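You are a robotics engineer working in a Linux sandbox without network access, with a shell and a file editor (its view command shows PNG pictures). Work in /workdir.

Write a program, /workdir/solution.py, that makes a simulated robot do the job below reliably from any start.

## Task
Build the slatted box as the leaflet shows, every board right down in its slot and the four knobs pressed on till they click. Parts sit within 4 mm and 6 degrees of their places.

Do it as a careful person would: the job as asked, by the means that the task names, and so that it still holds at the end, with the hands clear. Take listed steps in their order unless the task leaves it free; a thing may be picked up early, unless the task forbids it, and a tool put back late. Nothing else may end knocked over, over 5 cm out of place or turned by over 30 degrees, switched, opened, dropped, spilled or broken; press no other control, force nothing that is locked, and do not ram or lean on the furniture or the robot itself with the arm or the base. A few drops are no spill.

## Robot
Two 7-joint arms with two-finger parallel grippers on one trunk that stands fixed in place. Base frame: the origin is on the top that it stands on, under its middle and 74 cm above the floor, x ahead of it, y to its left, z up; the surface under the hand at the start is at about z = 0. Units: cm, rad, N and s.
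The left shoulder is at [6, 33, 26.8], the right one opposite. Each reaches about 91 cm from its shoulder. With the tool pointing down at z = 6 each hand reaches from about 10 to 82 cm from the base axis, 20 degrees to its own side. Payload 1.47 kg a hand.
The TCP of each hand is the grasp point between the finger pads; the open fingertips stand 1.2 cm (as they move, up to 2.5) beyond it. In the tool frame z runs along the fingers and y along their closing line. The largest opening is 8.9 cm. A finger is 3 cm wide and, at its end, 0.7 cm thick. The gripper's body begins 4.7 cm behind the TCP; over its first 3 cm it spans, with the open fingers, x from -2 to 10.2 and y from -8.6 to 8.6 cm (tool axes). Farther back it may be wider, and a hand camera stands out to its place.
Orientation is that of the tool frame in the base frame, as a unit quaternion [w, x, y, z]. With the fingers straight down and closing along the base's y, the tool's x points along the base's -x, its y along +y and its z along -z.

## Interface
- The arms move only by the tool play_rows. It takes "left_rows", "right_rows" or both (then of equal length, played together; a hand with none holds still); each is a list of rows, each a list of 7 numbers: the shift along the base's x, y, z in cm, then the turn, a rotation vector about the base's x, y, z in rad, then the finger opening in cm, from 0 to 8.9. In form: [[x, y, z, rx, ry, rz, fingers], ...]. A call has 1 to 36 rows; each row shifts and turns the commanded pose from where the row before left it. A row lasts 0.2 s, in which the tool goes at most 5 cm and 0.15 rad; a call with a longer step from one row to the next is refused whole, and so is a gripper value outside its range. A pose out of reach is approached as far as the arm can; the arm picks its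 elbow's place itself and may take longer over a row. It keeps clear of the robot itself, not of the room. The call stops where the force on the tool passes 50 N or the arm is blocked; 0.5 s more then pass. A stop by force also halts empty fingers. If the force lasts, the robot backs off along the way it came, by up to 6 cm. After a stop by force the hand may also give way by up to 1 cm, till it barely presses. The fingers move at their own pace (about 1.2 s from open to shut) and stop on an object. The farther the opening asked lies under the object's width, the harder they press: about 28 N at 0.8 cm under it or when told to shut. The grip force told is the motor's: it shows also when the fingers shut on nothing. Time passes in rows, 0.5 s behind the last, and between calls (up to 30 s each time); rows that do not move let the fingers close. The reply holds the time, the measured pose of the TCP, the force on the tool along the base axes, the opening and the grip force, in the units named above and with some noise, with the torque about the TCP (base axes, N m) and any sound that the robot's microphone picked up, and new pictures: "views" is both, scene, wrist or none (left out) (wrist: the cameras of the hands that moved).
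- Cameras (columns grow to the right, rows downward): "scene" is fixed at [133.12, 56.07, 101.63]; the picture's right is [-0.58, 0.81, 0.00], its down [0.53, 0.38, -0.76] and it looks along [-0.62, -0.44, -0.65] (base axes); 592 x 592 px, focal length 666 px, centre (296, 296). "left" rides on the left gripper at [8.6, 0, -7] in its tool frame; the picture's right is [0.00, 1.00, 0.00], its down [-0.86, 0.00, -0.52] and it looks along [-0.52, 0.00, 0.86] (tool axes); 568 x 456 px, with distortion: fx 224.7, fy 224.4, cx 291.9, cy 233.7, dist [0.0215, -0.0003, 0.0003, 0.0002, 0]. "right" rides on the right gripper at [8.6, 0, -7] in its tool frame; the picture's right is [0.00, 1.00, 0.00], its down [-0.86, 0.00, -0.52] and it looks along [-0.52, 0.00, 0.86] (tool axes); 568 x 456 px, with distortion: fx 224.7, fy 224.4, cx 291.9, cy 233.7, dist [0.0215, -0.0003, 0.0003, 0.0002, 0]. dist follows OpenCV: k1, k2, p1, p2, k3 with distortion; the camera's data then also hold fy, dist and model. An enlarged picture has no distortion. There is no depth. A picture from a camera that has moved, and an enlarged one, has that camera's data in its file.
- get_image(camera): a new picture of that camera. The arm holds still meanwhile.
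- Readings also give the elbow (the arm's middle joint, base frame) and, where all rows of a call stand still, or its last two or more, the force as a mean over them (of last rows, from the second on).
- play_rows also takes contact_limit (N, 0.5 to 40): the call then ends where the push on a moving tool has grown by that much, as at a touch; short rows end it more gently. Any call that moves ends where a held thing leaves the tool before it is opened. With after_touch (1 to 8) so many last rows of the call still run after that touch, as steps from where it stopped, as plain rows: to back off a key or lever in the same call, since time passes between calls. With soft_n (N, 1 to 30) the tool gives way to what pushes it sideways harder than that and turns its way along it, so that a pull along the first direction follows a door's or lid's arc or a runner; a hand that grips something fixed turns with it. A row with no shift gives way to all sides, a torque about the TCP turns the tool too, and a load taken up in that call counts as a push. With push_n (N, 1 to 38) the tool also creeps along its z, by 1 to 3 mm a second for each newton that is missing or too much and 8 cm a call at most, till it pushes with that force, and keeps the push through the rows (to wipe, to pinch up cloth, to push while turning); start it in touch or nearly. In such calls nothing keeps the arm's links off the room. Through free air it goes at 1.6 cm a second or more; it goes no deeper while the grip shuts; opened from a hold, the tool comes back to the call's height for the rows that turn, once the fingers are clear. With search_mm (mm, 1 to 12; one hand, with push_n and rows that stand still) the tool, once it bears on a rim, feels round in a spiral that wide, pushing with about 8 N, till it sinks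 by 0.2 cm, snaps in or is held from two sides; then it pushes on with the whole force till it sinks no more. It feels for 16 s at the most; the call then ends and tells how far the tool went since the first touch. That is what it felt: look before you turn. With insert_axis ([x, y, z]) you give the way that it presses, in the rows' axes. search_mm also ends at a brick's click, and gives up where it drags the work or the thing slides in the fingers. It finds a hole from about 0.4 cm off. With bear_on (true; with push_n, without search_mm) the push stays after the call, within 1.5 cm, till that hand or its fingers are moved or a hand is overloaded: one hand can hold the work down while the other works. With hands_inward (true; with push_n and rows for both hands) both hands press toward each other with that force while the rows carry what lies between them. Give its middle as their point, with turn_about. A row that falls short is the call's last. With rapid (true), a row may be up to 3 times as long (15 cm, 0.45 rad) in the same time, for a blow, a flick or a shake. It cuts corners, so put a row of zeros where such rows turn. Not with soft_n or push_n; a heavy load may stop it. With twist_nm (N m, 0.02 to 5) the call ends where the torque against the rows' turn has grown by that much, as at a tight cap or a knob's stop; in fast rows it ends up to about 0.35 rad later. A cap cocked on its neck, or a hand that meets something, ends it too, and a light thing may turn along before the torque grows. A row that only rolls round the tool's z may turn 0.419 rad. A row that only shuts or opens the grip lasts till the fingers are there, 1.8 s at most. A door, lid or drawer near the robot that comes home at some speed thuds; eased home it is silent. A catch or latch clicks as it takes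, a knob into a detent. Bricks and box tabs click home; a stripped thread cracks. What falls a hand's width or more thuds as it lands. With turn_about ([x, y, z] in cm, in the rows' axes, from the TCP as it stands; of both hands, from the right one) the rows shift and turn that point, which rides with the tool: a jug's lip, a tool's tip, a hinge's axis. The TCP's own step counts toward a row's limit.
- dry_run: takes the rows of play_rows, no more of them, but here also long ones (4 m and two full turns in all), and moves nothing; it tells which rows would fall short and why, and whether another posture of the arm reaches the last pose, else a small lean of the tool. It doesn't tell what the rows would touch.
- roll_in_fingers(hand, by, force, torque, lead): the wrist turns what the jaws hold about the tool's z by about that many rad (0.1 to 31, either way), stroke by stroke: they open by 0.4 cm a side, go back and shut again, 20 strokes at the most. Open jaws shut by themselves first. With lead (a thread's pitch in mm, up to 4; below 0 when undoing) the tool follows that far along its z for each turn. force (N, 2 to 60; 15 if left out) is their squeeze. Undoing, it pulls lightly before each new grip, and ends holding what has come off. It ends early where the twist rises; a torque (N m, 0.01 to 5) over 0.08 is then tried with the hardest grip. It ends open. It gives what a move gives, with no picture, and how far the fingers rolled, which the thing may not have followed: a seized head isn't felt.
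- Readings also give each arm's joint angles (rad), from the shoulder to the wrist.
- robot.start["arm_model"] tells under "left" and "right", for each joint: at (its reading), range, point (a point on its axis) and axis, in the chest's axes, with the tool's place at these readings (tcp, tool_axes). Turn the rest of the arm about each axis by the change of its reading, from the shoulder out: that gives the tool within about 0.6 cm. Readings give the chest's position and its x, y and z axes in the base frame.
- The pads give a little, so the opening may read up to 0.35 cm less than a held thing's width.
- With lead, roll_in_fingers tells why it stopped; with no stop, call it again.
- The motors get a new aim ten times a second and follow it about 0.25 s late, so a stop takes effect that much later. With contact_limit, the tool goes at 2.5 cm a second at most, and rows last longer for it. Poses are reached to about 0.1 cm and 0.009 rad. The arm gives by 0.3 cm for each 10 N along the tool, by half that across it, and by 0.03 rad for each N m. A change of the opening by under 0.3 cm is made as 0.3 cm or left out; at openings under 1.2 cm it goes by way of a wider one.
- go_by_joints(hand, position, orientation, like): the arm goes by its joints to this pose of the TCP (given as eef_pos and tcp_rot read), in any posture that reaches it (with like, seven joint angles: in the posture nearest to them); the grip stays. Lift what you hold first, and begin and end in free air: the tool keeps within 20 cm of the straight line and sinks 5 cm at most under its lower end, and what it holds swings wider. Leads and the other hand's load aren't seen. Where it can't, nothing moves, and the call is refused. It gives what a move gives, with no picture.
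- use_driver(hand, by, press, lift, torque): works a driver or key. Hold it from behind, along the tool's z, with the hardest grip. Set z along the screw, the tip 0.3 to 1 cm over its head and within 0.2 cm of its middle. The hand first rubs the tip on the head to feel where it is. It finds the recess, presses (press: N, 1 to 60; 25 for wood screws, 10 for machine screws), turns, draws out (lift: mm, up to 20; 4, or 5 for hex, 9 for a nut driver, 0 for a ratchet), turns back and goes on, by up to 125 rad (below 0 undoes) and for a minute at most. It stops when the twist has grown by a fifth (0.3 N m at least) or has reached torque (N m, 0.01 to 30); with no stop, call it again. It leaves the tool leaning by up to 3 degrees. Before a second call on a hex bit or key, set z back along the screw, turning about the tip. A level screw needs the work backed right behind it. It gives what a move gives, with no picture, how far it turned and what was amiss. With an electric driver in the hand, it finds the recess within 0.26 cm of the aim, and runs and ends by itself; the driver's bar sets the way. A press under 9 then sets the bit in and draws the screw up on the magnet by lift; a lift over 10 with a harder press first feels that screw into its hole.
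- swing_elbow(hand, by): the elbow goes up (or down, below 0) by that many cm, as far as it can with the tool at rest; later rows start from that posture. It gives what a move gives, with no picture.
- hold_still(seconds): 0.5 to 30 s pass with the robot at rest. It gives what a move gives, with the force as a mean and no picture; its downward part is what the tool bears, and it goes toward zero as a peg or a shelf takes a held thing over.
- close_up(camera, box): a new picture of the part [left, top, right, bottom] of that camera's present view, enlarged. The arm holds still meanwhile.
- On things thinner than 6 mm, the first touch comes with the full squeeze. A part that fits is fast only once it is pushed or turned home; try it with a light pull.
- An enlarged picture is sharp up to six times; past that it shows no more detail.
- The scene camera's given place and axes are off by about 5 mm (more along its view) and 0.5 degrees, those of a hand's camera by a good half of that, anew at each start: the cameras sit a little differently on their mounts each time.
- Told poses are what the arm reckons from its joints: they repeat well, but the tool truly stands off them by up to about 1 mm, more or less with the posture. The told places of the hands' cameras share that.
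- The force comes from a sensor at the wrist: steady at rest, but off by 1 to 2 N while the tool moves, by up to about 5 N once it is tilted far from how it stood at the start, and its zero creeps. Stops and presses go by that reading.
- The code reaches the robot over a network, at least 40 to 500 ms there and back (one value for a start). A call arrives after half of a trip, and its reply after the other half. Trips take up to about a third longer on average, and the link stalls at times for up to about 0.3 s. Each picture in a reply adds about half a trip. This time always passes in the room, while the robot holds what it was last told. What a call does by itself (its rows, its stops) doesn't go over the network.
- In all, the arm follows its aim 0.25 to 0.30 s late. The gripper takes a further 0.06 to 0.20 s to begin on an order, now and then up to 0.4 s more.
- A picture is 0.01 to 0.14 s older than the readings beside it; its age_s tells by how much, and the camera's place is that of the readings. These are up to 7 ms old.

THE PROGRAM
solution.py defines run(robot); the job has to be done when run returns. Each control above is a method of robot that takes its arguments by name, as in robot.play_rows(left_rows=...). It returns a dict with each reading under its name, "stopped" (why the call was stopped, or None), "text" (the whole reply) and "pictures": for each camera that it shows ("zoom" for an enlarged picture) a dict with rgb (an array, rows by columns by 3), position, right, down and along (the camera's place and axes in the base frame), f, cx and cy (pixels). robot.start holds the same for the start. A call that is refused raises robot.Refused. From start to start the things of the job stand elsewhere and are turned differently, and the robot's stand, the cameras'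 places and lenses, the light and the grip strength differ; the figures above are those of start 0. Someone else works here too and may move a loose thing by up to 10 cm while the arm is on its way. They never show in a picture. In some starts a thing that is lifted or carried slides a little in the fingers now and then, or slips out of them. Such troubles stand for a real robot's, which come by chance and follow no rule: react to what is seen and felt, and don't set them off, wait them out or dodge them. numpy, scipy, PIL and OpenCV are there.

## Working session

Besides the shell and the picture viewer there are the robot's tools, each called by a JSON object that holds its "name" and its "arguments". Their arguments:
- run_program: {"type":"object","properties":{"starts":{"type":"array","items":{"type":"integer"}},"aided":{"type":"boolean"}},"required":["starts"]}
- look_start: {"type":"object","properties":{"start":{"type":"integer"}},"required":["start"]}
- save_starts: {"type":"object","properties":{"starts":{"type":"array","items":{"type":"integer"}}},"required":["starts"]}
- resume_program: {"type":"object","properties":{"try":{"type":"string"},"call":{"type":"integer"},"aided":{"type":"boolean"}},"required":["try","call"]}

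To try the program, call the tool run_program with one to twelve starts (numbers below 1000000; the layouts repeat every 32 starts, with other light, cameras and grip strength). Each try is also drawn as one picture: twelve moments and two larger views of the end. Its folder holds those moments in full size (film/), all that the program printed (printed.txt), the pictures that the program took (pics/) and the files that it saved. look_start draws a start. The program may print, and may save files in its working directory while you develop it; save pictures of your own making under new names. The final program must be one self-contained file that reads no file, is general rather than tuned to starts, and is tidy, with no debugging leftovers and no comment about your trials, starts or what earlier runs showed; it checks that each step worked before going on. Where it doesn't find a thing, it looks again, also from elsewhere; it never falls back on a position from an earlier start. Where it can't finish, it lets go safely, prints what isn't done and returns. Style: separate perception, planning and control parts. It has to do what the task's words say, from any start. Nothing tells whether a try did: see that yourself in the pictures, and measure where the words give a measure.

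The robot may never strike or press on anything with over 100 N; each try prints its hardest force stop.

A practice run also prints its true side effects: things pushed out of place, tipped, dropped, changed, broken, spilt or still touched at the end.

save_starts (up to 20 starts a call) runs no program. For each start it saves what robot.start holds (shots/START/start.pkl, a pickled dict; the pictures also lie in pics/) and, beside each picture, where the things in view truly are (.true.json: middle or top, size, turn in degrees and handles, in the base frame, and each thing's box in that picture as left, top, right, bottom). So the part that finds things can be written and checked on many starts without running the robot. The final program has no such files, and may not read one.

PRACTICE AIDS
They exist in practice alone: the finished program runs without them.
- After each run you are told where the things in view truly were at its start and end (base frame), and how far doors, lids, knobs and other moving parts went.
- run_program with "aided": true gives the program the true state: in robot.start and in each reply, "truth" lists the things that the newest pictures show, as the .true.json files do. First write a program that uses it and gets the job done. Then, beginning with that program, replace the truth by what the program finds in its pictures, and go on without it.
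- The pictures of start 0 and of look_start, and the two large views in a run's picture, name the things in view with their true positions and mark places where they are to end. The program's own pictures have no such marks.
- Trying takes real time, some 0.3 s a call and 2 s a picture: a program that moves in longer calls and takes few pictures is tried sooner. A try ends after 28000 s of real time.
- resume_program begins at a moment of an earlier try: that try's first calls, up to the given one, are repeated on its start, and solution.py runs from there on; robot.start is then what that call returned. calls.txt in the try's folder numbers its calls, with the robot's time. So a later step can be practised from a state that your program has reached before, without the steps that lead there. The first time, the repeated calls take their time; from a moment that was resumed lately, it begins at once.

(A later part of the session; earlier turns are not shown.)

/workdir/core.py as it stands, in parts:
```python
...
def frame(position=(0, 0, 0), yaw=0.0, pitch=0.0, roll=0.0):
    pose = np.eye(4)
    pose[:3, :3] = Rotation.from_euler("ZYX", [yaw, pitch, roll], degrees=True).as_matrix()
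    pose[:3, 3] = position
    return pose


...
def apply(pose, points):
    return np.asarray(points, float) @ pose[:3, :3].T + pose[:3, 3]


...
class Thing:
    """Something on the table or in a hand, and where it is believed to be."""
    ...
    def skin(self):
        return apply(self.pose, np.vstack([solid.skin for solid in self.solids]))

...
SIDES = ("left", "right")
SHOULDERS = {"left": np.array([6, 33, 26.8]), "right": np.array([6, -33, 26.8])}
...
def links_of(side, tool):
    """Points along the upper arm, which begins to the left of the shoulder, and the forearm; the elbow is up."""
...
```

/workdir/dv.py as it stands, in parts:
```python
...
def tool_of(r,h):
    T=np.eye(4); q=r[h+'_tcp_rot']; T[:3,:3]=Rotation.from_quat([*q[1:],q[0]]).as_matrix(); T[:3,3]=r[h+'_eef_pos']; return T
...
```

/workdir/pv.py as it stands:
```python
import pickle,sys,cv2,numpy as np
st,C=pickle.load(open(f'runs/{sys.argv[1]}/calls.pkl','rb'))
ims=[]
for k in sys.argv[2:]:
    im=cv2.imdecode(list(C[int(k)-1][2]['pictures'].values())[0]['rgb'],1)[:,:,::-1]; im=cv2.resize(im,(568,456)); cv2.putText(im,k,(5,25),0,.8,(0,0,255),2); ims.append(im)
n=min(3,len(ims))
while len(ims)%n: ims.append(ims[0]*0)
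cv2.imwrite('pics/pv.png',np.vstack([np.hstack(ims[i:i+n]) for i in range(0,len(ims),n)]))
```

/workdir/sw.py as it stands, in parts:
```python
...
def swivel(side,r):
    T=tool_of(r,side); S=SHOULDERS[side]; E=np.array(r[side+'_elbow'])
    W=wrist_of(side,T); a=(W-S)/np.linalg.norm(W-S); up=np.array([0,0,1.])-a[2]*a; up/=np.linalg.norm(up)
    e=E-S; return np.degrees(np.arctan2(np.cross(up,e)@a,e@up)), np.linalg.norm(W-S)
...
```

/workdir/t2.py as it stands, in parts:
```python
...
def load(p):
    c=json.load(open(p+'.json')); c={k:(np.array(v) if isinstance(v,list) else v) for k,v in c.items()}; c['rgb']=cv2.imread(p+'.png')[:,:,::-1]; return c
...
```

View /workdir/pics/pv0.png

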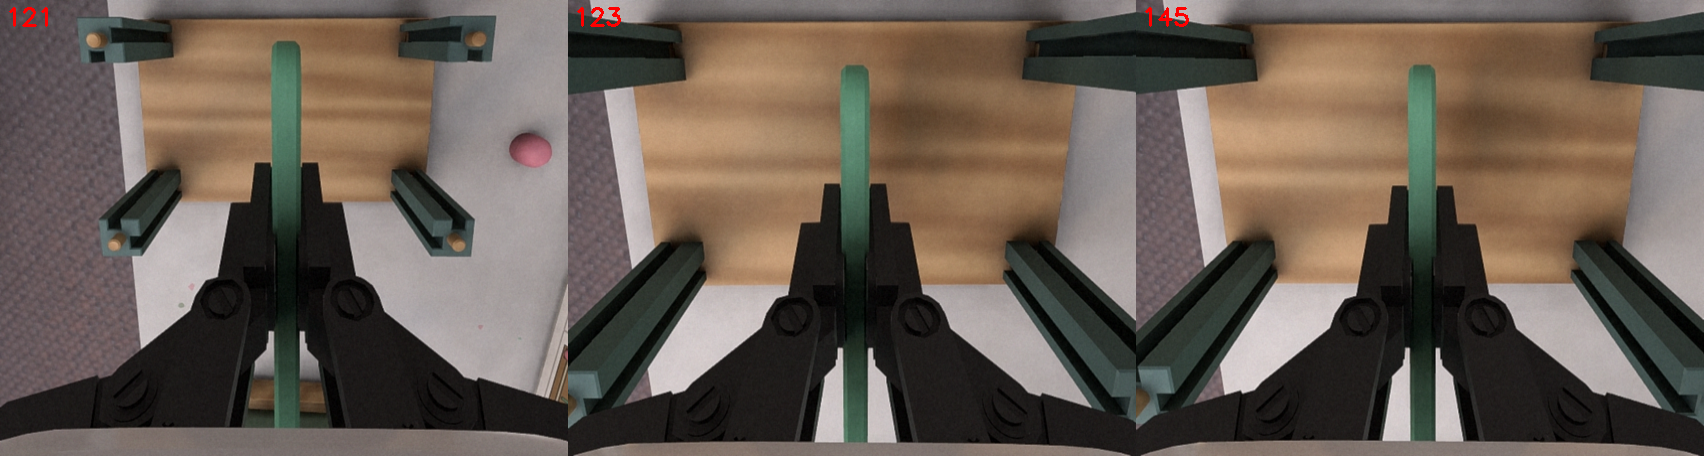

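```bash
cd /workdir && for r in 016_start42 016_start2; do grep -B7 -A0 "insert \['', 'post'" runs/$r/log.txt | grep -v close_up | cut -c1-215 | sed -e 's/stopped in row//; s/(right hand)//; s/(left hand)//' | head -24; echo; done
```

```text
 #42 t=102.6 r 8x[-0.06, 0.16, -10.74] g0.0  -> [58.46, -11.18, 13.67] F[0.1, 0.4, -0.8] T[-0.01, 0.03, 0.02] op 2.60/28 el[26.0, -29.0, 49.0] 
   fit post(1) in hand moved [-0.17, -0.03, 0.09] rot [0.06, 0.66, 0.02] met 18/20=0.88 at [58.41, -11.26, 4.07] 44.6 ERR(own axes) [-0.09, 0.37, 0.72] yaw -0.4 tilt 4/0.9
   fit floor(1) moved [-0.03, 0.0, -0.07] rot [-0.06, -0.07, -0.08] met 83/83=1.00 at [55.35, 0.77, -0.07] -45.3 ERR(own axes) [-0.01, 0.09, -0.07] yaw -0.3 tilt 0/0.1
 #44 t=104.8 r 4x[-0.1, 0.15, -1.62] g0.0  -> [58.4, -11.04, 12.03] F[-0.3, -0.1, 0.2] T[-0.08, -0.01, 0.01] op 2.60/28 el[26.0, -29.0, 49.0] 
 #45 t=106.3 r 17x[0.0, 0.0, -3.4] g0.0 {'contact_limit': 7} -> [58.38, -11.04, 12.01] F[-0.7, -0.2, 0.2] T[-0.07, 0.03, 0.0] op 2.60/28 el[26.0, -29.0, 49.0]  4 : TOUCH
 #46 t=108.1 r 17x[0.0, 0.0, -3.4] g0.0 {'contact_limit': 11} -> [58.4, -11.02, 11.99] F[-1.3, -0.7, 0.4] T[-0.03, 0.09, -0.01] op 2.60/28 el[26.0, -29.0, 49.0]  5 : TOUCH
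EVENT #46 insert ['', 'post', ''] -> False
--
 #50 t=115.5 r 8x[-0.14, 0.2, -10.46] g0.0  -> [58.38, -10.95, 13.98] F[0.3, 0.2, -0.7] T[0.01, 0.06, 0.03] op 2.60/28 el[25.0, -29.0, 49.0] 
   fit post(1) in hand moved [-0.16, -0.0, 0.08] rot [0.0, 0.83, 0.01] met 19/20=0.95 at [58.52, -11.24, 4.12] 44.8 ERR(own axes) [-0.0, 0.18, 0.37] yaw -0.2 tilt 2/0.6
   fit floor(1) moved [-0.01, 0.04, -0.06] rot [-0.11, -0.06, -0.02] met 82/82=1.00 at [55.38, 0.76, -0.06] -45.3 ERR(own axes) [0.01, 0.1, -0.06] yaw -0.3 tilt 0/0.1
 #52 t=117.7 r 4x[-0.09, 0.13, -1.64] g0.0  -> [58.27, -10.79, 12.31] F[-0.1, 0.3, -0.6] T[-0.01, 0.0, 0.01] op 2.60/28 el[26.0, -29.0, 49.0] 
 #53 t=119.6 r 17x[0.0, 0.0, -3.4] g0.0 {'contact_limit': 7} -> [58.26, -10.88, 11.98] F[-0.7, -0.1, 0.5] T[-0.03, 0.07, 0.0] op 2.60/28 el[26.0, -29.0, 49.0]  5 : TOUCH
 #54 t=121.3 r 15x[0.0, 0.0, -3.0] g0.0 {'contact_limit': 11} -> [58.27, -10.86, 11.97] F[-1.1, -0.1, 0.5] T[-0.1, 0.12, 0.01] op 2.60/28 el[26.0, -29.0, 49.0]  5 : TOUCH
EVENT #54 insert ['', 'post', ''] -> False
--
 #97 t=216.5 l 8x[0.07, 0.12, -10.7] g0.0  -> [43.37, 3.85, 13.65] F[0.0, 0.0, -0.2] T[-0.01, -0.01, 0.01] op 2.60/28 el[14.0, 28.0, 55.0] 
   fit post(1) in hand moved [-0.03, -0.06, -0.02] rot [0.04, 0.39, -0.02] met 36/37=0.96 at [43.42, 3.75, 4.24] -44.8 ERR(own axes) [0.08, 0.06, -0.11] yaw 0.2 tilt 1/0.5
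   fit floor(3) moved [0.02, 0.01, -0.02] rot [-0.04, -0.05, -0.06] met 123/129=0.95 at [55.39, 0.67, -0.02] -44.9 ERR(own axes) [0.08, 0.04, -0.02] yaw 0.1 tilt 0/0.1
 #99 t=218.9 l 4x[0.0, 0.03, -1.79] g0.0  -> [43.39, 3.85, 11.87] F[-0.2, 0.0, 0.0] T[-0.01, -0.04, 0.0] op 2.60/28 el[15.0, 28.0, 55.0] 
 #100 t=221.2 l 17x[0.0, 0.0, -3.4] g0.0 {'contact_limit': 7} -> [43.41, 3.82, 11.0] F[-0.4, -0.1, 0.8] T[-0.01, 0.03, 0.0] op 2.60/28 el[15.0, 28.0, 55.0]  8 : TOUCH
 #101 t=223.0 l 13x[0.0, 0.0, -2.6] g0.0 {'contact_limit': 11} -> [43.43, 3.85, 10.95] F[-0.5, -0.1, -0.1] T[-0.03, -0.03, 0.0] op 2.60/28 el[15.0, 28.0, 55.0]  5 : TOUCH
EVENT #101 insert ['', 'post', ''] -> False

 #58 t=148.5 l 8x[0.1, 0.09, -10.58] g0.0  -> [60.11, -10.31, 13.72] F[0.1, -0.2, -0.2] T[0.04, 0.02, 0.0] op 2.61/28 el[22.0, 18.0, 47.0] 
   fit post(1) in hand moved [-0.03, 0.04, -0.01] rot [0.04, 0.2, -0.01] met 20/21=0.97 at [59.98, -10.39, 4.24] 45.2 ERR(own axes) [-0.06, 0.11, -0.01] yaw -0.8 tilt 0/0.3
   fit floor(2) moved [-0.02, 0.02, 0.03] rot [0.12, -0.12, -0.09] met 67/68=0.99 at [56.75, 1.52, 0.03] 135.3 ERR(own axes) [0.12, 0.09, 0.03] yaw 0.3 tilt 0/0.2
 #60 t=151.2 l 4x[0.05, -0.04, -1.78] g0.0  -> [60.18, -10.39, 12.01] F[-0.4, -0.3, -0.3] T[0.06, -0.06, 0.02] op 2.61/28 el[22.0, 18.0, 47.0] 
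 #61 t=153.6 l 17x[0.0, 0.0, -3.4] g0.0 {'contact_limit': 7} -> [60.18, -10.42, 11.43] F[-0.2, -0.4, 0.7] T[0.05, -0.04, 0.02] op 2.61/28 el[22.0, 17.0, 46.0]  7 : TOUCH
 #62 t=155.8 l 14x[0.0, 0.0, -2.8] g0.0 {'contact_limit': 11} -> [60.22, -10.43, 11.34] F[-0.2, -0.1, -0.5] T[0.02, -0.04, 0.01] op 2.61/28 el[22.0, 17.0, 46.0]  7 : TOUCH
EVENT #62 insert ['', 'post', ''] -> False
```

```bash
cd /workdir && cat tplan.py sw.py | head -70; grep -E "leaflet|^PLAN" runs/016_start42/log.txt | cut -c1-200 | head -12; awk '/ #36 /{p=1} / #42 /{p=0} p' runs/016_start42/log.txt | grep " #" | cut -c1-250
```

```text
from dv import *
import sys
L=pickle.load(open('leaflets.pkl','rb'))
for s in [int(a) for a in sys.argv[1:]]:
    W=stats.world(s)+[Thing('leaflet',L[s])]; fl=[t for t in W if t.kind=='floor'][0]; o='%2d'%s; [setattr(t,'seat',Seat(t.kind,t.pose,fl,1,(0,))) for t in W if t.kind!='knob']; t0=time.time()
    for kind,depth,places in STEPS:
        seats=[Seat(kind,p,fl,depth,SYMMETRY[kind]) for p in places]; o+=' |'
        for _ in range(9):
            parts=[t for t in W if t.kind==kind and t.seat not in seats]
            free=[q for q in seats if all(t.seat is not q for t in W)]
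            if not free: break
            tr=next_transfer(W,parts,free)
            if not tr: o+=' FAIL'; break
            c,turn=best_turn(tr.side,kind,tr.grasp,tr.seat.pose,tr.seat.support,tr.seat.turns,[t for t in W if t is not tr.part])
            tr.part.pose=tr.seat.pose@frame(yaw=turn); tr.part.seat=tr.seat
            o+=' %s%d%s'%(tr.side[0],round(tilt_of(tr.grasp)),'' if tr.seat in seats else '*')
            if tr.cost>8: o+='(%.0f)'%tr.cost
    print(o,'%.0fs'%(time.time()-t0),flush=True)
from dv import *
import sys,glob
def swivel(side,r):
    T=tool_of(r,side); S=SHOULDERS[side]; E=np.array(r[side+'_elbow'])
    W=wrist_of(side,T); a=(W-S)/np.linalg.norm(W-S); up=np.array([0,0,1.])-a[2]*a; up/=np.linalg.norm(up)
    e=E-S; return np.degrees(np.arctan2(np.cross(up,e)@a,e@up)), np.linalg.norm(W-S)
if __name__=='__main__':
  for run in sys.argv[1:]:
    st,C=pickle.load(open(f'runs/{run}/calls.pkl','rb'))
    for side in SIDES:
        print(run,side); out=[]
        for i,(n,kw,r) in enumerate(C,1):
            if side+'_rows' in kw and len(kw[side+'_rows'])>9 and np.linalg.norm(np.array(kw[side+'_rows'])[:,:2].sum(0))>3:
                T=tool_of(r,side); sv,stx=swivel(side,r)
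                out.append('%d:b%.0f tw%.0f t%.0f s%.0f|%.0f'%(i,bearing(side,T[:3,3]),twist(side,T),tilt_of(T),stx,sv))
        print('  '.join(out))
   locate leaflet [(0.64, [29.7, -5.0], -1), (0.54, [18.0, 17.6], -154), (0.45, [30.8, -5.4], 2), (0.0, [20.7, 19.4], -156)]
   fit leaflet(1) moved [-0.07, 0.42, 0.03] rot [-0.14, 0.11, 0.6] met 77/109=0.71 at [29.64, -4.58, 0.03] -0.6
PLAN right post [37.3, 32.7, 1.0] -> [58.5, -11.3, 0.6] tilt 30 grasp [0.0, 0.0, 9.4] cost 6.3
PLAN left post [43.1, 35.3, 1.0] -> [67.3, -2.5, 0.5] tilt 20 grasp [0.0, 0.0, 9.4] cost 2.2
PLAN left post [35.0, 38.5, 1.0] -> [43.3, 3.7, 0.7] tilt 0 grasp [0.0, 0.0, 9.4] cost 0.6
PLAN left post [40.8, 40.9, 1.0] -> [43.3, 3.7, 0.7] tilt 0 grasp [0.0, 0.0, 9.4] cost 0.9
PLAN left post [35.0, 38.4, 0.9] -> [52.1, 12.6, 0.5] tilt 0 grasp [0.0, 0.0, 9.4] cost 0.5
PLAN left divider [59.4, 26.9, 0.8] -> [55.3, 0.7, 0.6] tilt 0 grasp [0.0, 0.0, 8.2] cost 0.7
PLAN left end board [58.7, 31.1, 0.9] -> [47.5, 8.4, 1.8] tilt 0 grasp [0.0, 0.0, 8.2] cost 0.6
PLAN right end board [47.6, 8.5, 1.8] -> [63.1, -7.0, 1.8] tilt 10 grasp [0.0, 0.0, 8.2] cost 0.6
PLAN left end board [60.4, 22.7, 0.9] -> [47.7, 8.6, 1.8] tilt 0 grasp [0.0, 0.0, 8.2] cost 0.6
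PLAN right green slat [57.1, -32.2, 0.5] -> [59.9, 5.3, 1.8] tilt 0 grasp [3.2, 0.0, 4.8] cost 2.8
 #36 t=90.9 r 12x[0.0, 0.0, 13.97] g0.0  -> [37.44, 32.83, 24.4] F[-0.1, 0.2, -0.7] T[0.0, -0.01, 0.0] op 2.60/28 el[16.0, -13.0, 46.0] 
 #37 t=93.8 r 10x[11.21, -23.46, 0.01] g0.0  -> [48.57, 9.43, 24.36] F[-0.2, 0.7, -0.6] T[-0.04, 0.01, 0.01] op 2.60/28 el[19.0, -32.0, 54.0] 
 #38 t=95.1 r 1x[0.0, 0.0, 0.0] g0.0 {'hand': 'right', 'by': 30} -> [48.62, 9.43, 24.36] F[-0.1, -0.1, -0.9] T[0.08, 0.01, 0.02] op 2.60/28 el[17.0, -30.0, 54.0] right hand out of reach, approached as far as the arm can: row 1
 #39 t=98.0 r 10x[9.91, -20.72, 0.04] g0.0  -> [58.63, -11.45, 24.4] F[0.2, -0.1, -0.6] T[0.04, 0.04, 0.0] op 2.60/28 el[28.0, -36.0, 47.0] the right upper arm leant on something, up to 13 N
EVENT #39 t=98 [58.63, -11.45, 24.4] the right upper arm leant on something, up to 13 N
 #40 t=99.6 r 1x[0.0, 0.0, 0.0] g0.0 {'hand': 'right', 'by': 30} -> [58.58, -11.32, 24.4] F[-0.2, 0.0, -0.7] T[0.05, -0.01, -0.01] op 2.60/28 el[26.0, -30.0, 48.0] right hand out of reach, approached as far as the arm can: row 1 | the right upper arm
EVENT #40 t=100 [58.58, -11.32, 24.4] the right upper arm leant on something, up to 9 N
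 #41 close_up {'camera': 'right', 'box': [135, 89, 498, 381]}
```

```bash
cd /workdir && cat > t15.py <<'E'
from dv import *
import glob,re,sys
from sw import swivel
for d in sorted(glob.glob('runs/01[3-9]_*')):
    try: st,C=pickle.load(open(d+'/calls.pkl','rb'))
    except Exception: continue
    m=re.findall(r'fit leaflet.*at \[(.*?)\] (\S+)',open(d+'/log.txt').read())
    if not m: continue
    p=[float(v) for v in m[-1][0].split(',')]; L=Thing('leaflet',frame(p,float(m[-1][1]))); sk=L.skin(); out=[]
    for i,(n,kw,r) in enumerate(C,1):
        for side in SIDES:
            if side+'_rows' in kw or kw.get('hand')==side:
                T=tool_of(r,side); out.append((cdist(sk,links_of(side,T)).min(),i,side[0],swivel(side,r)[0],'leant' in r['text']))
    out.sort(); print(d[5:],np.round(p[:2]),m[-1][1],' '.join('%.1f#%d%s/%.0f%s'%(a,b,c,s,'!' if e else '') for a,b,c,s,e in out[:6]),'| leant',[(round(a,1),b) for a,b,c,s,e in out if e])
E
python t15.py
```

```text
013_start0 [31.  1.] -6.4 9.7#31l/38 9.7#30l/38 10.0#29l/38 10.3#27l/38 11.2#25l/37 11.2#32l/36 | leant []
013_start10 [29. -4.] -0.7 7.0#12r/14 7.0#214r/-20 7.0#281r/44 7.0#125r/39 7.0#35r/46 7.5#149r/-24 | leant [(np.float64(8.0), 26)]
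013_start3 [30. -3.] 5.9 8.8#114r/28 8.8#115r/28 9.0#190r/2 9.0#12r/15 9.0#118r/-9 9.0#37r/17 | leant []
013_start8 [30. -4.] -5.0 7.9#3r/136 7.9#46r/136 7.9#60r/136 7.9#88r/136 7.9#95r/136 7.9#151r/135 | leant []
016_start0 [31.  1.] -5.8 9.7#40l/-13 9.7#39l/-13 10.0#38l/-13 10.1#175l/-19 10.2#176l/-19 10.2#140l/-18 | leant []
016_start11 [32. -3.] -15.6 10.3#36r/6 10.3#35r/29 10.7#236r/12 10.7#235r/12 10.8#262r/11 10.8#261r/11 | leant []
016_start14 [27. -1.] -1.6 7.8#144r/-9 7.8#145r/-9 8.0#170r/-2 8.0#171r/-2 8.2#157r/-2 8.2#203r/13 | leant []
016_start2 [27. -3.] -4.0 7.3#255r/9 7.3#248r/7 7.3#249r/7 7.4#247r/7 7.5#182r/12 7.5#161r/0 | leant []
016_start31 [28.  6.] 9.7 7.6#276l/-6 7.6#277l/-6 7.7#196l/-15 7.7#195l/-16 8.2#194l/-14 8.3#275l/-6 | leant []
016_start35 [29. -3.] 5.3 8.8#16r/8 10.4#15r/1 10.6#5r/2 11.1#2r/14 11.1#13r/3 11.6#9r/-7 | leant []
016_start42 [30. -5.] -0.6 7.1#16r/6 7.1#178r/6 7.1#272r/13 7.1#338r/11 7.1#273r/13 7.1#67r/2 | leant [(np.float64(8.0), 39), (np.float64(8.0), 40)]
016_start8 [30. -4.] -5.0 7.2#123r/0 7.2#16r/12 7.2#51r/11 7.2#333r/8 7.2#17r/12 7.2#87r/4 | leant []
```

```bash
cd /workdir && cat > t16.py <<'E'
from dv import *
import glob,re,sys
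from sw import swivel
def link2(st,r,side):
    M=st['arm_model'][side]; q=r[side+'_joint angles']
    J=M['joints'] if isinstance(M,dict) and 'joints' in M else M
    T=np.eye(4); axes=[]
    for k in range(3):
        j=J[k]; a=T[:3,:3]@np.array(j['axis']); p=apply(T,j['point']); axes.append((p,a))
        R=np.eye(4); R[:3,:3]=Rotation.from_rotvec(a*(q[k]-j['at'])).as_matrix(); R[:3,3]=p-R[:3,:3]@p; T=R@T
    return axes
for d in sorted(glob.glob('runs/01[3-9]_*')):
    try: st,C=pickle.load(open(d+'/calls.pkl','rb'))
    except Exception: continue
    m=re.findall(r'fit leaflet.*at \[(.*?)\] (\S+)',open(d+'/log.txt').read())
    if not m: continue
    p=[float(v) for v in m[-1][0].split(',')]; L=Thing('leaflet',frame(p,float(m[-1][1]))); sk=L.skin(); out=[]
    for i,(n,kw,r) in enumerate(C,1):
        for side in SIDES:
            if side+'_rows' in kw or kw.get('hand')==side:
                ax=link2(st,r,side); y=ax[1][1]; z=ax[2][1]; x=np.cross(y,z); S=SHOULDERS[side]
                c=apply(L.pose,(-15.6,21.3*(1 if side=='left' else -1),26.5)); loc=np.array([x,y,z])@(c-S)
                out.append((round(float(np.hypot(*loc[:2])),1),i,side[0],loc.round(1).tolist(),'leant' in r['text']))
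    out=[o for o in out if o[3][2]>2]; out.sort(); print(d[5:],[o[1:] for o in out[:3]],'LEANT',[o[1:4] for o in out if o[-1]])
E
python t16.py 2>&1 | sed 's/, False//g' | cut -c1-260; python - <<'E'
import json,glob
for s in (10,2,8):
    for f in glob.glob(f'/workdir/shots/{s}/pics/*scene*.true.json'):
        j=json.load(open(f)); j=j if isinstance(j,list) else j.get('things',j)
        print(s,[t for t in j if 'leaf' in t['name']])
E
```

```text
Traceback (most recent call last):
  File "/workdir/t16.py", line 21, in <module>
    ax=link2(st,r,side); y=ax[1][1]; z=ax[2][1]; x=np.cross(y,z); S=SHOULDERS[side]
  File "/workdir/t16.py", line 9, in link2
    j=J[k]; a=T[:3,:3]@np.array(j['axis']); p=apply(T,j['point']); axes.append((p,a))
      ~^^^
KeyError: 0
10 []
2 []
8 []
```

```bash
cd /workdir && python - <<'E'
import pickle
st,C=pickle.load(open('runs/016_start42/calls.pkl','rb'))
M=st['arm_model']['right']
for k,v in M.items(): print(k,v)
print([ (t['name']) for t in st['truth']][:30]); print([t for t in st['truth'] if 'eaf' in t['name'] or 'stand' in t['name']])
E
```

```text
at [1.30428, -0.70511, -0.74386, 2.17643, -0.45571, 1.52699, -2.42601]
range [[-3.05433, 3.05433], [-2.02458, 2.05949], [-3.05433, 3.05433], [-0.05236, 3.15905], [-3.05433, 3.05433], [-1.65806, 3.10669], [-3.05433, 3.05433]]
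point [[6.0, -33.0, 0.0], [6.0, -33.0, 0.0], [1.0, -51.32, 22.32], [5.2, -49.42, 24.82], [33.53, -29.41, 30.36], [33.53, -29.41, 30.36], [39.3, -24.43, 20.68]]
axis [[0.0, 0.0, 1.0], [-0.9647, 0.2633, 0.0], [-0.1707, -0.6253, 0.7615], [-0.5741, 0.6912, 0.4389], [0.7555, 0.6538, -0.0414], [-0.6544, 0.7561, -0.0009], [0.0024, 0.0009, -1.0]]
slides [False, False, False, False, False, False, False]
tcp [39.33, -24.42, 5.7]
tool_axes [[-1.0, 0.0022, -0.0024], [0.0022, 1.0, 0.0009], [0.0024, 0.0009, -1.0]]
['mortised floor board', 'corner post', 'corner post', 'corner post', 'corner post', 'side slat', 'side slat', 'side slat', 'side slat', 'end board', 'end board', 'divider board', 'post knob', 'post knob', 'post knob', 'post knob']
[]
```

```bash
cd /workdir && python - <<'E'
s=open('t16.py').read()
s=s.replace("j=J[k]; a=T[:3,:3]@np.array(j['axis']); p=apply(T,j['point'])","j={n:M[n][k] for n in ('axis','point','at')}; a=T[:3,:3]@np.array(j['axis']); p=apply(T,j['point'])")
open('t16.py','w').write(s)
E
python t16.py 2>&1 | sed 's/, False//g' | cut -c1-260
```

```text
013_start0 [(50, 'l', [-8.7, 3.5, 11.8]), (5, 'l', [-11.9, -4.5, 8.2]), (67, 'l', [-14.2, -0.2, 5.2])] LEANT []
013_start10 [(156, 'r', [-5.7, 0.0, 8.9]), (157, 'r', [-5.7, 0.0, 8.9]), (182, 'r', [-6.0, 1.3, 8.6])] LEANT [(26, 'r', [1.5, 10.2, 2.2])]
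013_start3 [(38, 'l', [-2.4, -4.3, 16.9]), (43, 'l', [-2.4, -4.2, 16.9]), (40, 'l', [-1.7, -5.4, 16.7])] LEANT []
013_start8 [(188, 'l', [-12.2, -6.9, 11.2]), (174, 'l', [-12.2, -7.1, 11.1]), (181, 'l', [-12.2, -7.0, 11.1])] LEANT []
016_start0 [(26, 'l', [-11.9, 3.1, 8.3]), (7, 'l', [-11.3, -6.5, 7.2]), (44, 'l', [-10.5, -7.6, 7.2])] LEANT []
016_start11 [(36, 'r', [9.1, 7.3, 8.3]), (73, 'r', [9.9, 6.8, 7.9]), (74, 'r', [9.9, 6.8, 7.9])] LEANT []
016_start14 [(144, 'r', [7.8, 1.7, 8.7]), (145, 'r', [7.8, 1.7, 8.7]), (170, 'r', [7.9, 3.1, 8.2])] LEANT []
016_start2 [(131, 'r', [7.5, 4.0, 6.9]), (132, 'r', [7.5, 4.0, 6.9]), (255, 'r', [6.7, 5.4, 6.8])] LEANT []
016_start31 [(8, 'l', [-5.3, -4.6, 5.5]), (29, 'l', [-7.4, -3.3, 3.7]), (32, 'l', [-3.2, -7.5, 3.6])] LEANT []
016_start35 [(9, 'r', [11.2, -2.8, 4.1]), (13, 'r', [11.0, 3.8, 3.8]), (11, 'r', [11.9, 0.5, 2.8])] LEANT []
016_start42 [(30, 'r', [5.9, -2.0, 8.7]), (206, 'r', [7.1, 2.9, 7.5]), (34, 'r', [7.1, -3.0, 7.4])] LEANT [(40, 'r', [7.2, 6.6, 4.4]), (39, 'r', [4.4, 9.2, 3.3])]
016_start8 [(48, 'r', [7.6, 2.8, 7.3]), (180, 'r', [9.3, 2.5, 5.0]), (181, 'r', [9.3, 2.5, 5.0])] LEANT []
```

```bash
cd /workdir && python - <<'E'
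s=open('t16.py').read()
s=s.replace("out=[o for o in out if o[3][2]>2]; out.sort(); print(d[5:],[o[1:] for o in out[:3]],'LEANT',[o[1:4] for o in out if o[-1]])",
"ALL+=[(d[5:],)+o for o in out if np.linalg.norm(o[3])<13]").replace("for d in sorted","ALL=[]\nfor d in sorted")
s+='''
im=np.full((700,1400,3),255,np.uint8)
for k in range(0,14,2):
    for o in (0,700): cv2.line(im,(o+k*50,0),(o+k*50,700),(220,220,220)); cv2.line(im,(o,700-k*50),(o+700,700-k*50),(220,220,220))
for d,_,i,s,(x,y,z),e in sorted(ALL,key=lambda a:a[-1]):
    c=(0,0,255) if e else ((255,0,0) if d.endswith(('t10','t42')) else (0,150,0))
    cv2.circle(im,(int(350+y*25),int(700-np.hypot(x,z)*50)),6 if e else 2,c,-1)
    cv2.circle(im,(int(1050+x*25),int(400-z*25)),6 if e else 2,c,-1) if y>5 else 0
cv2.imwrite('pics/link.png',im)
'''
open('t16.py','w').write(s)
E
python t16.py; sed -n '/ #24 /,/ #27 /p' runs/013_start10/log.txt | grep " #" | cut -c1-220
```

```text
 #24 t=78.4 r 1x[0.0, 0.0, 0.0] g0.0  -> [37.54, 32.87, 10.52] F[-0.1, 0.3, 0.3] T[-0.08, -0.01, -0.01] op 2.61/28 el[21.0, -12.0, 42.0] 
 #25 t=81.7 r 12x[0.0, 0.0, 13.93] g0.0  -> [37.54, 32.91, 24.42] F[0.1, 0.1, -0.2] T[-0.04, 0.03, 0.01] op 2.61/28 el[19.0, -14.0, 45.0] 
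 #26 t=86.1 r 17x[20.79, -44.12, -0.02] g0.0  -> [58.3, -11.24, 24.4] F[0.0, 0.6, -0.7] T[-0.04, 0.03, 0.09] op 2.61/27 el[31.0, -42.0, 40.0] the right upper arm leant on something, up to 13 N
EVENT #26 t=86 [58.3, -11.24, 24.4] the right upper arm leant on something, up to 13 N
 #27 close_up {'camera': 'right', 'box': [133, 89, 498, 382]}
```

View /workdir/pics/link.png

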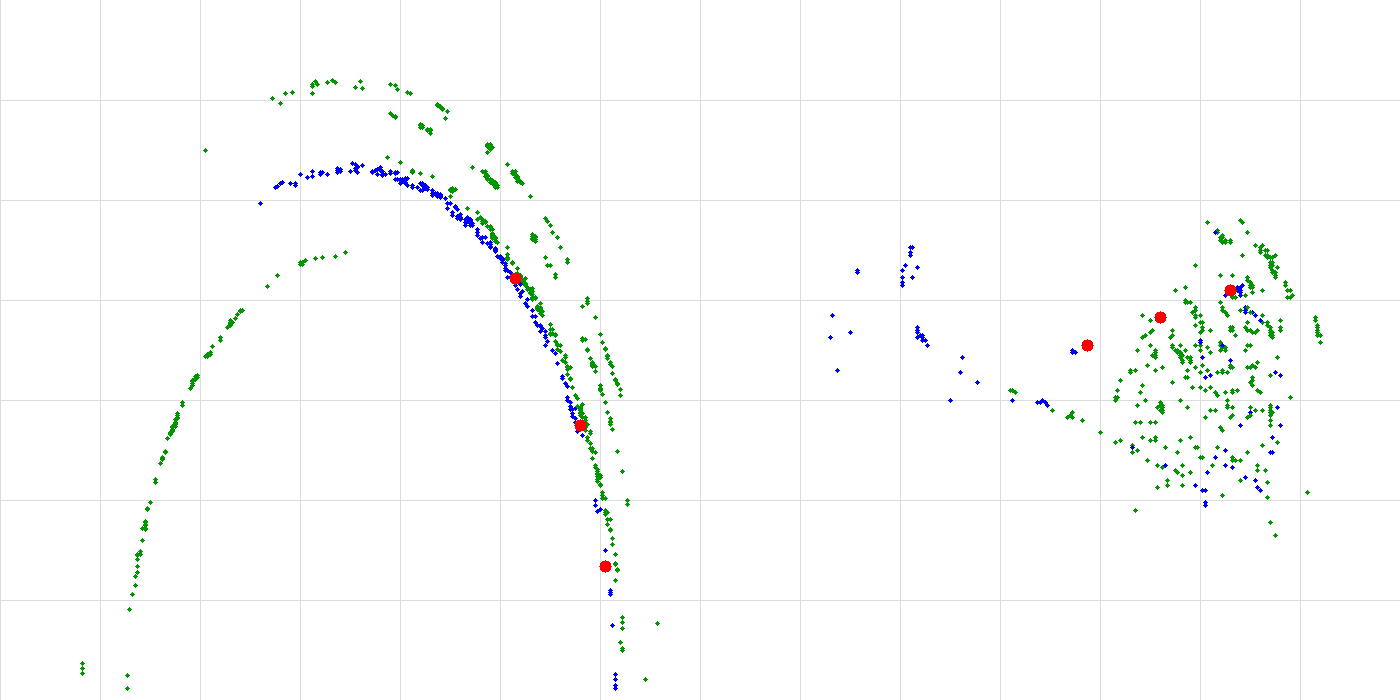

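```bash
cd /workdir && ls runs/016_start35 runs/016_start35/film | tr '\n' ' '; python pv.py 016_start35 102 104 106 2>/dev/null || grep -n close_up runs/016_start35/log.txt | tail -3
```

```text
runs/016_start35: calls.pkl calls.txt film film.png log.txt pics printed.txt solution.py  runs/016_start35/film: 00_0s.png 01_22s.png 02_38s.png 03_56s.png 04_80s.png 05_93s.png 06_117s.png 07_133s.png 08_160s.png 09_188s.png 10_211s.png 11_239s.png 169: #97 close_up {'camera': 'left', 'box': [84, 0, 568, 388]}
178: #101 close_up {'camera': 'left', 'box': [0, 0, 568, 456]}
186: #106 close_up {'camera': 'left', 'box': [0, 0, 568, 456]}
```

```bash
cd /workdir && python -c "
import cv2,numpy as np
a=cv2.imread('runs/016_start35/film/11_239s.png'); print(a.shape)
cv2.imwrite('pics/a.png',cv2.resize(a,(900,900*a.shape[0]//a.shape[1])))"
```

```text
(400, 640, 3)
```

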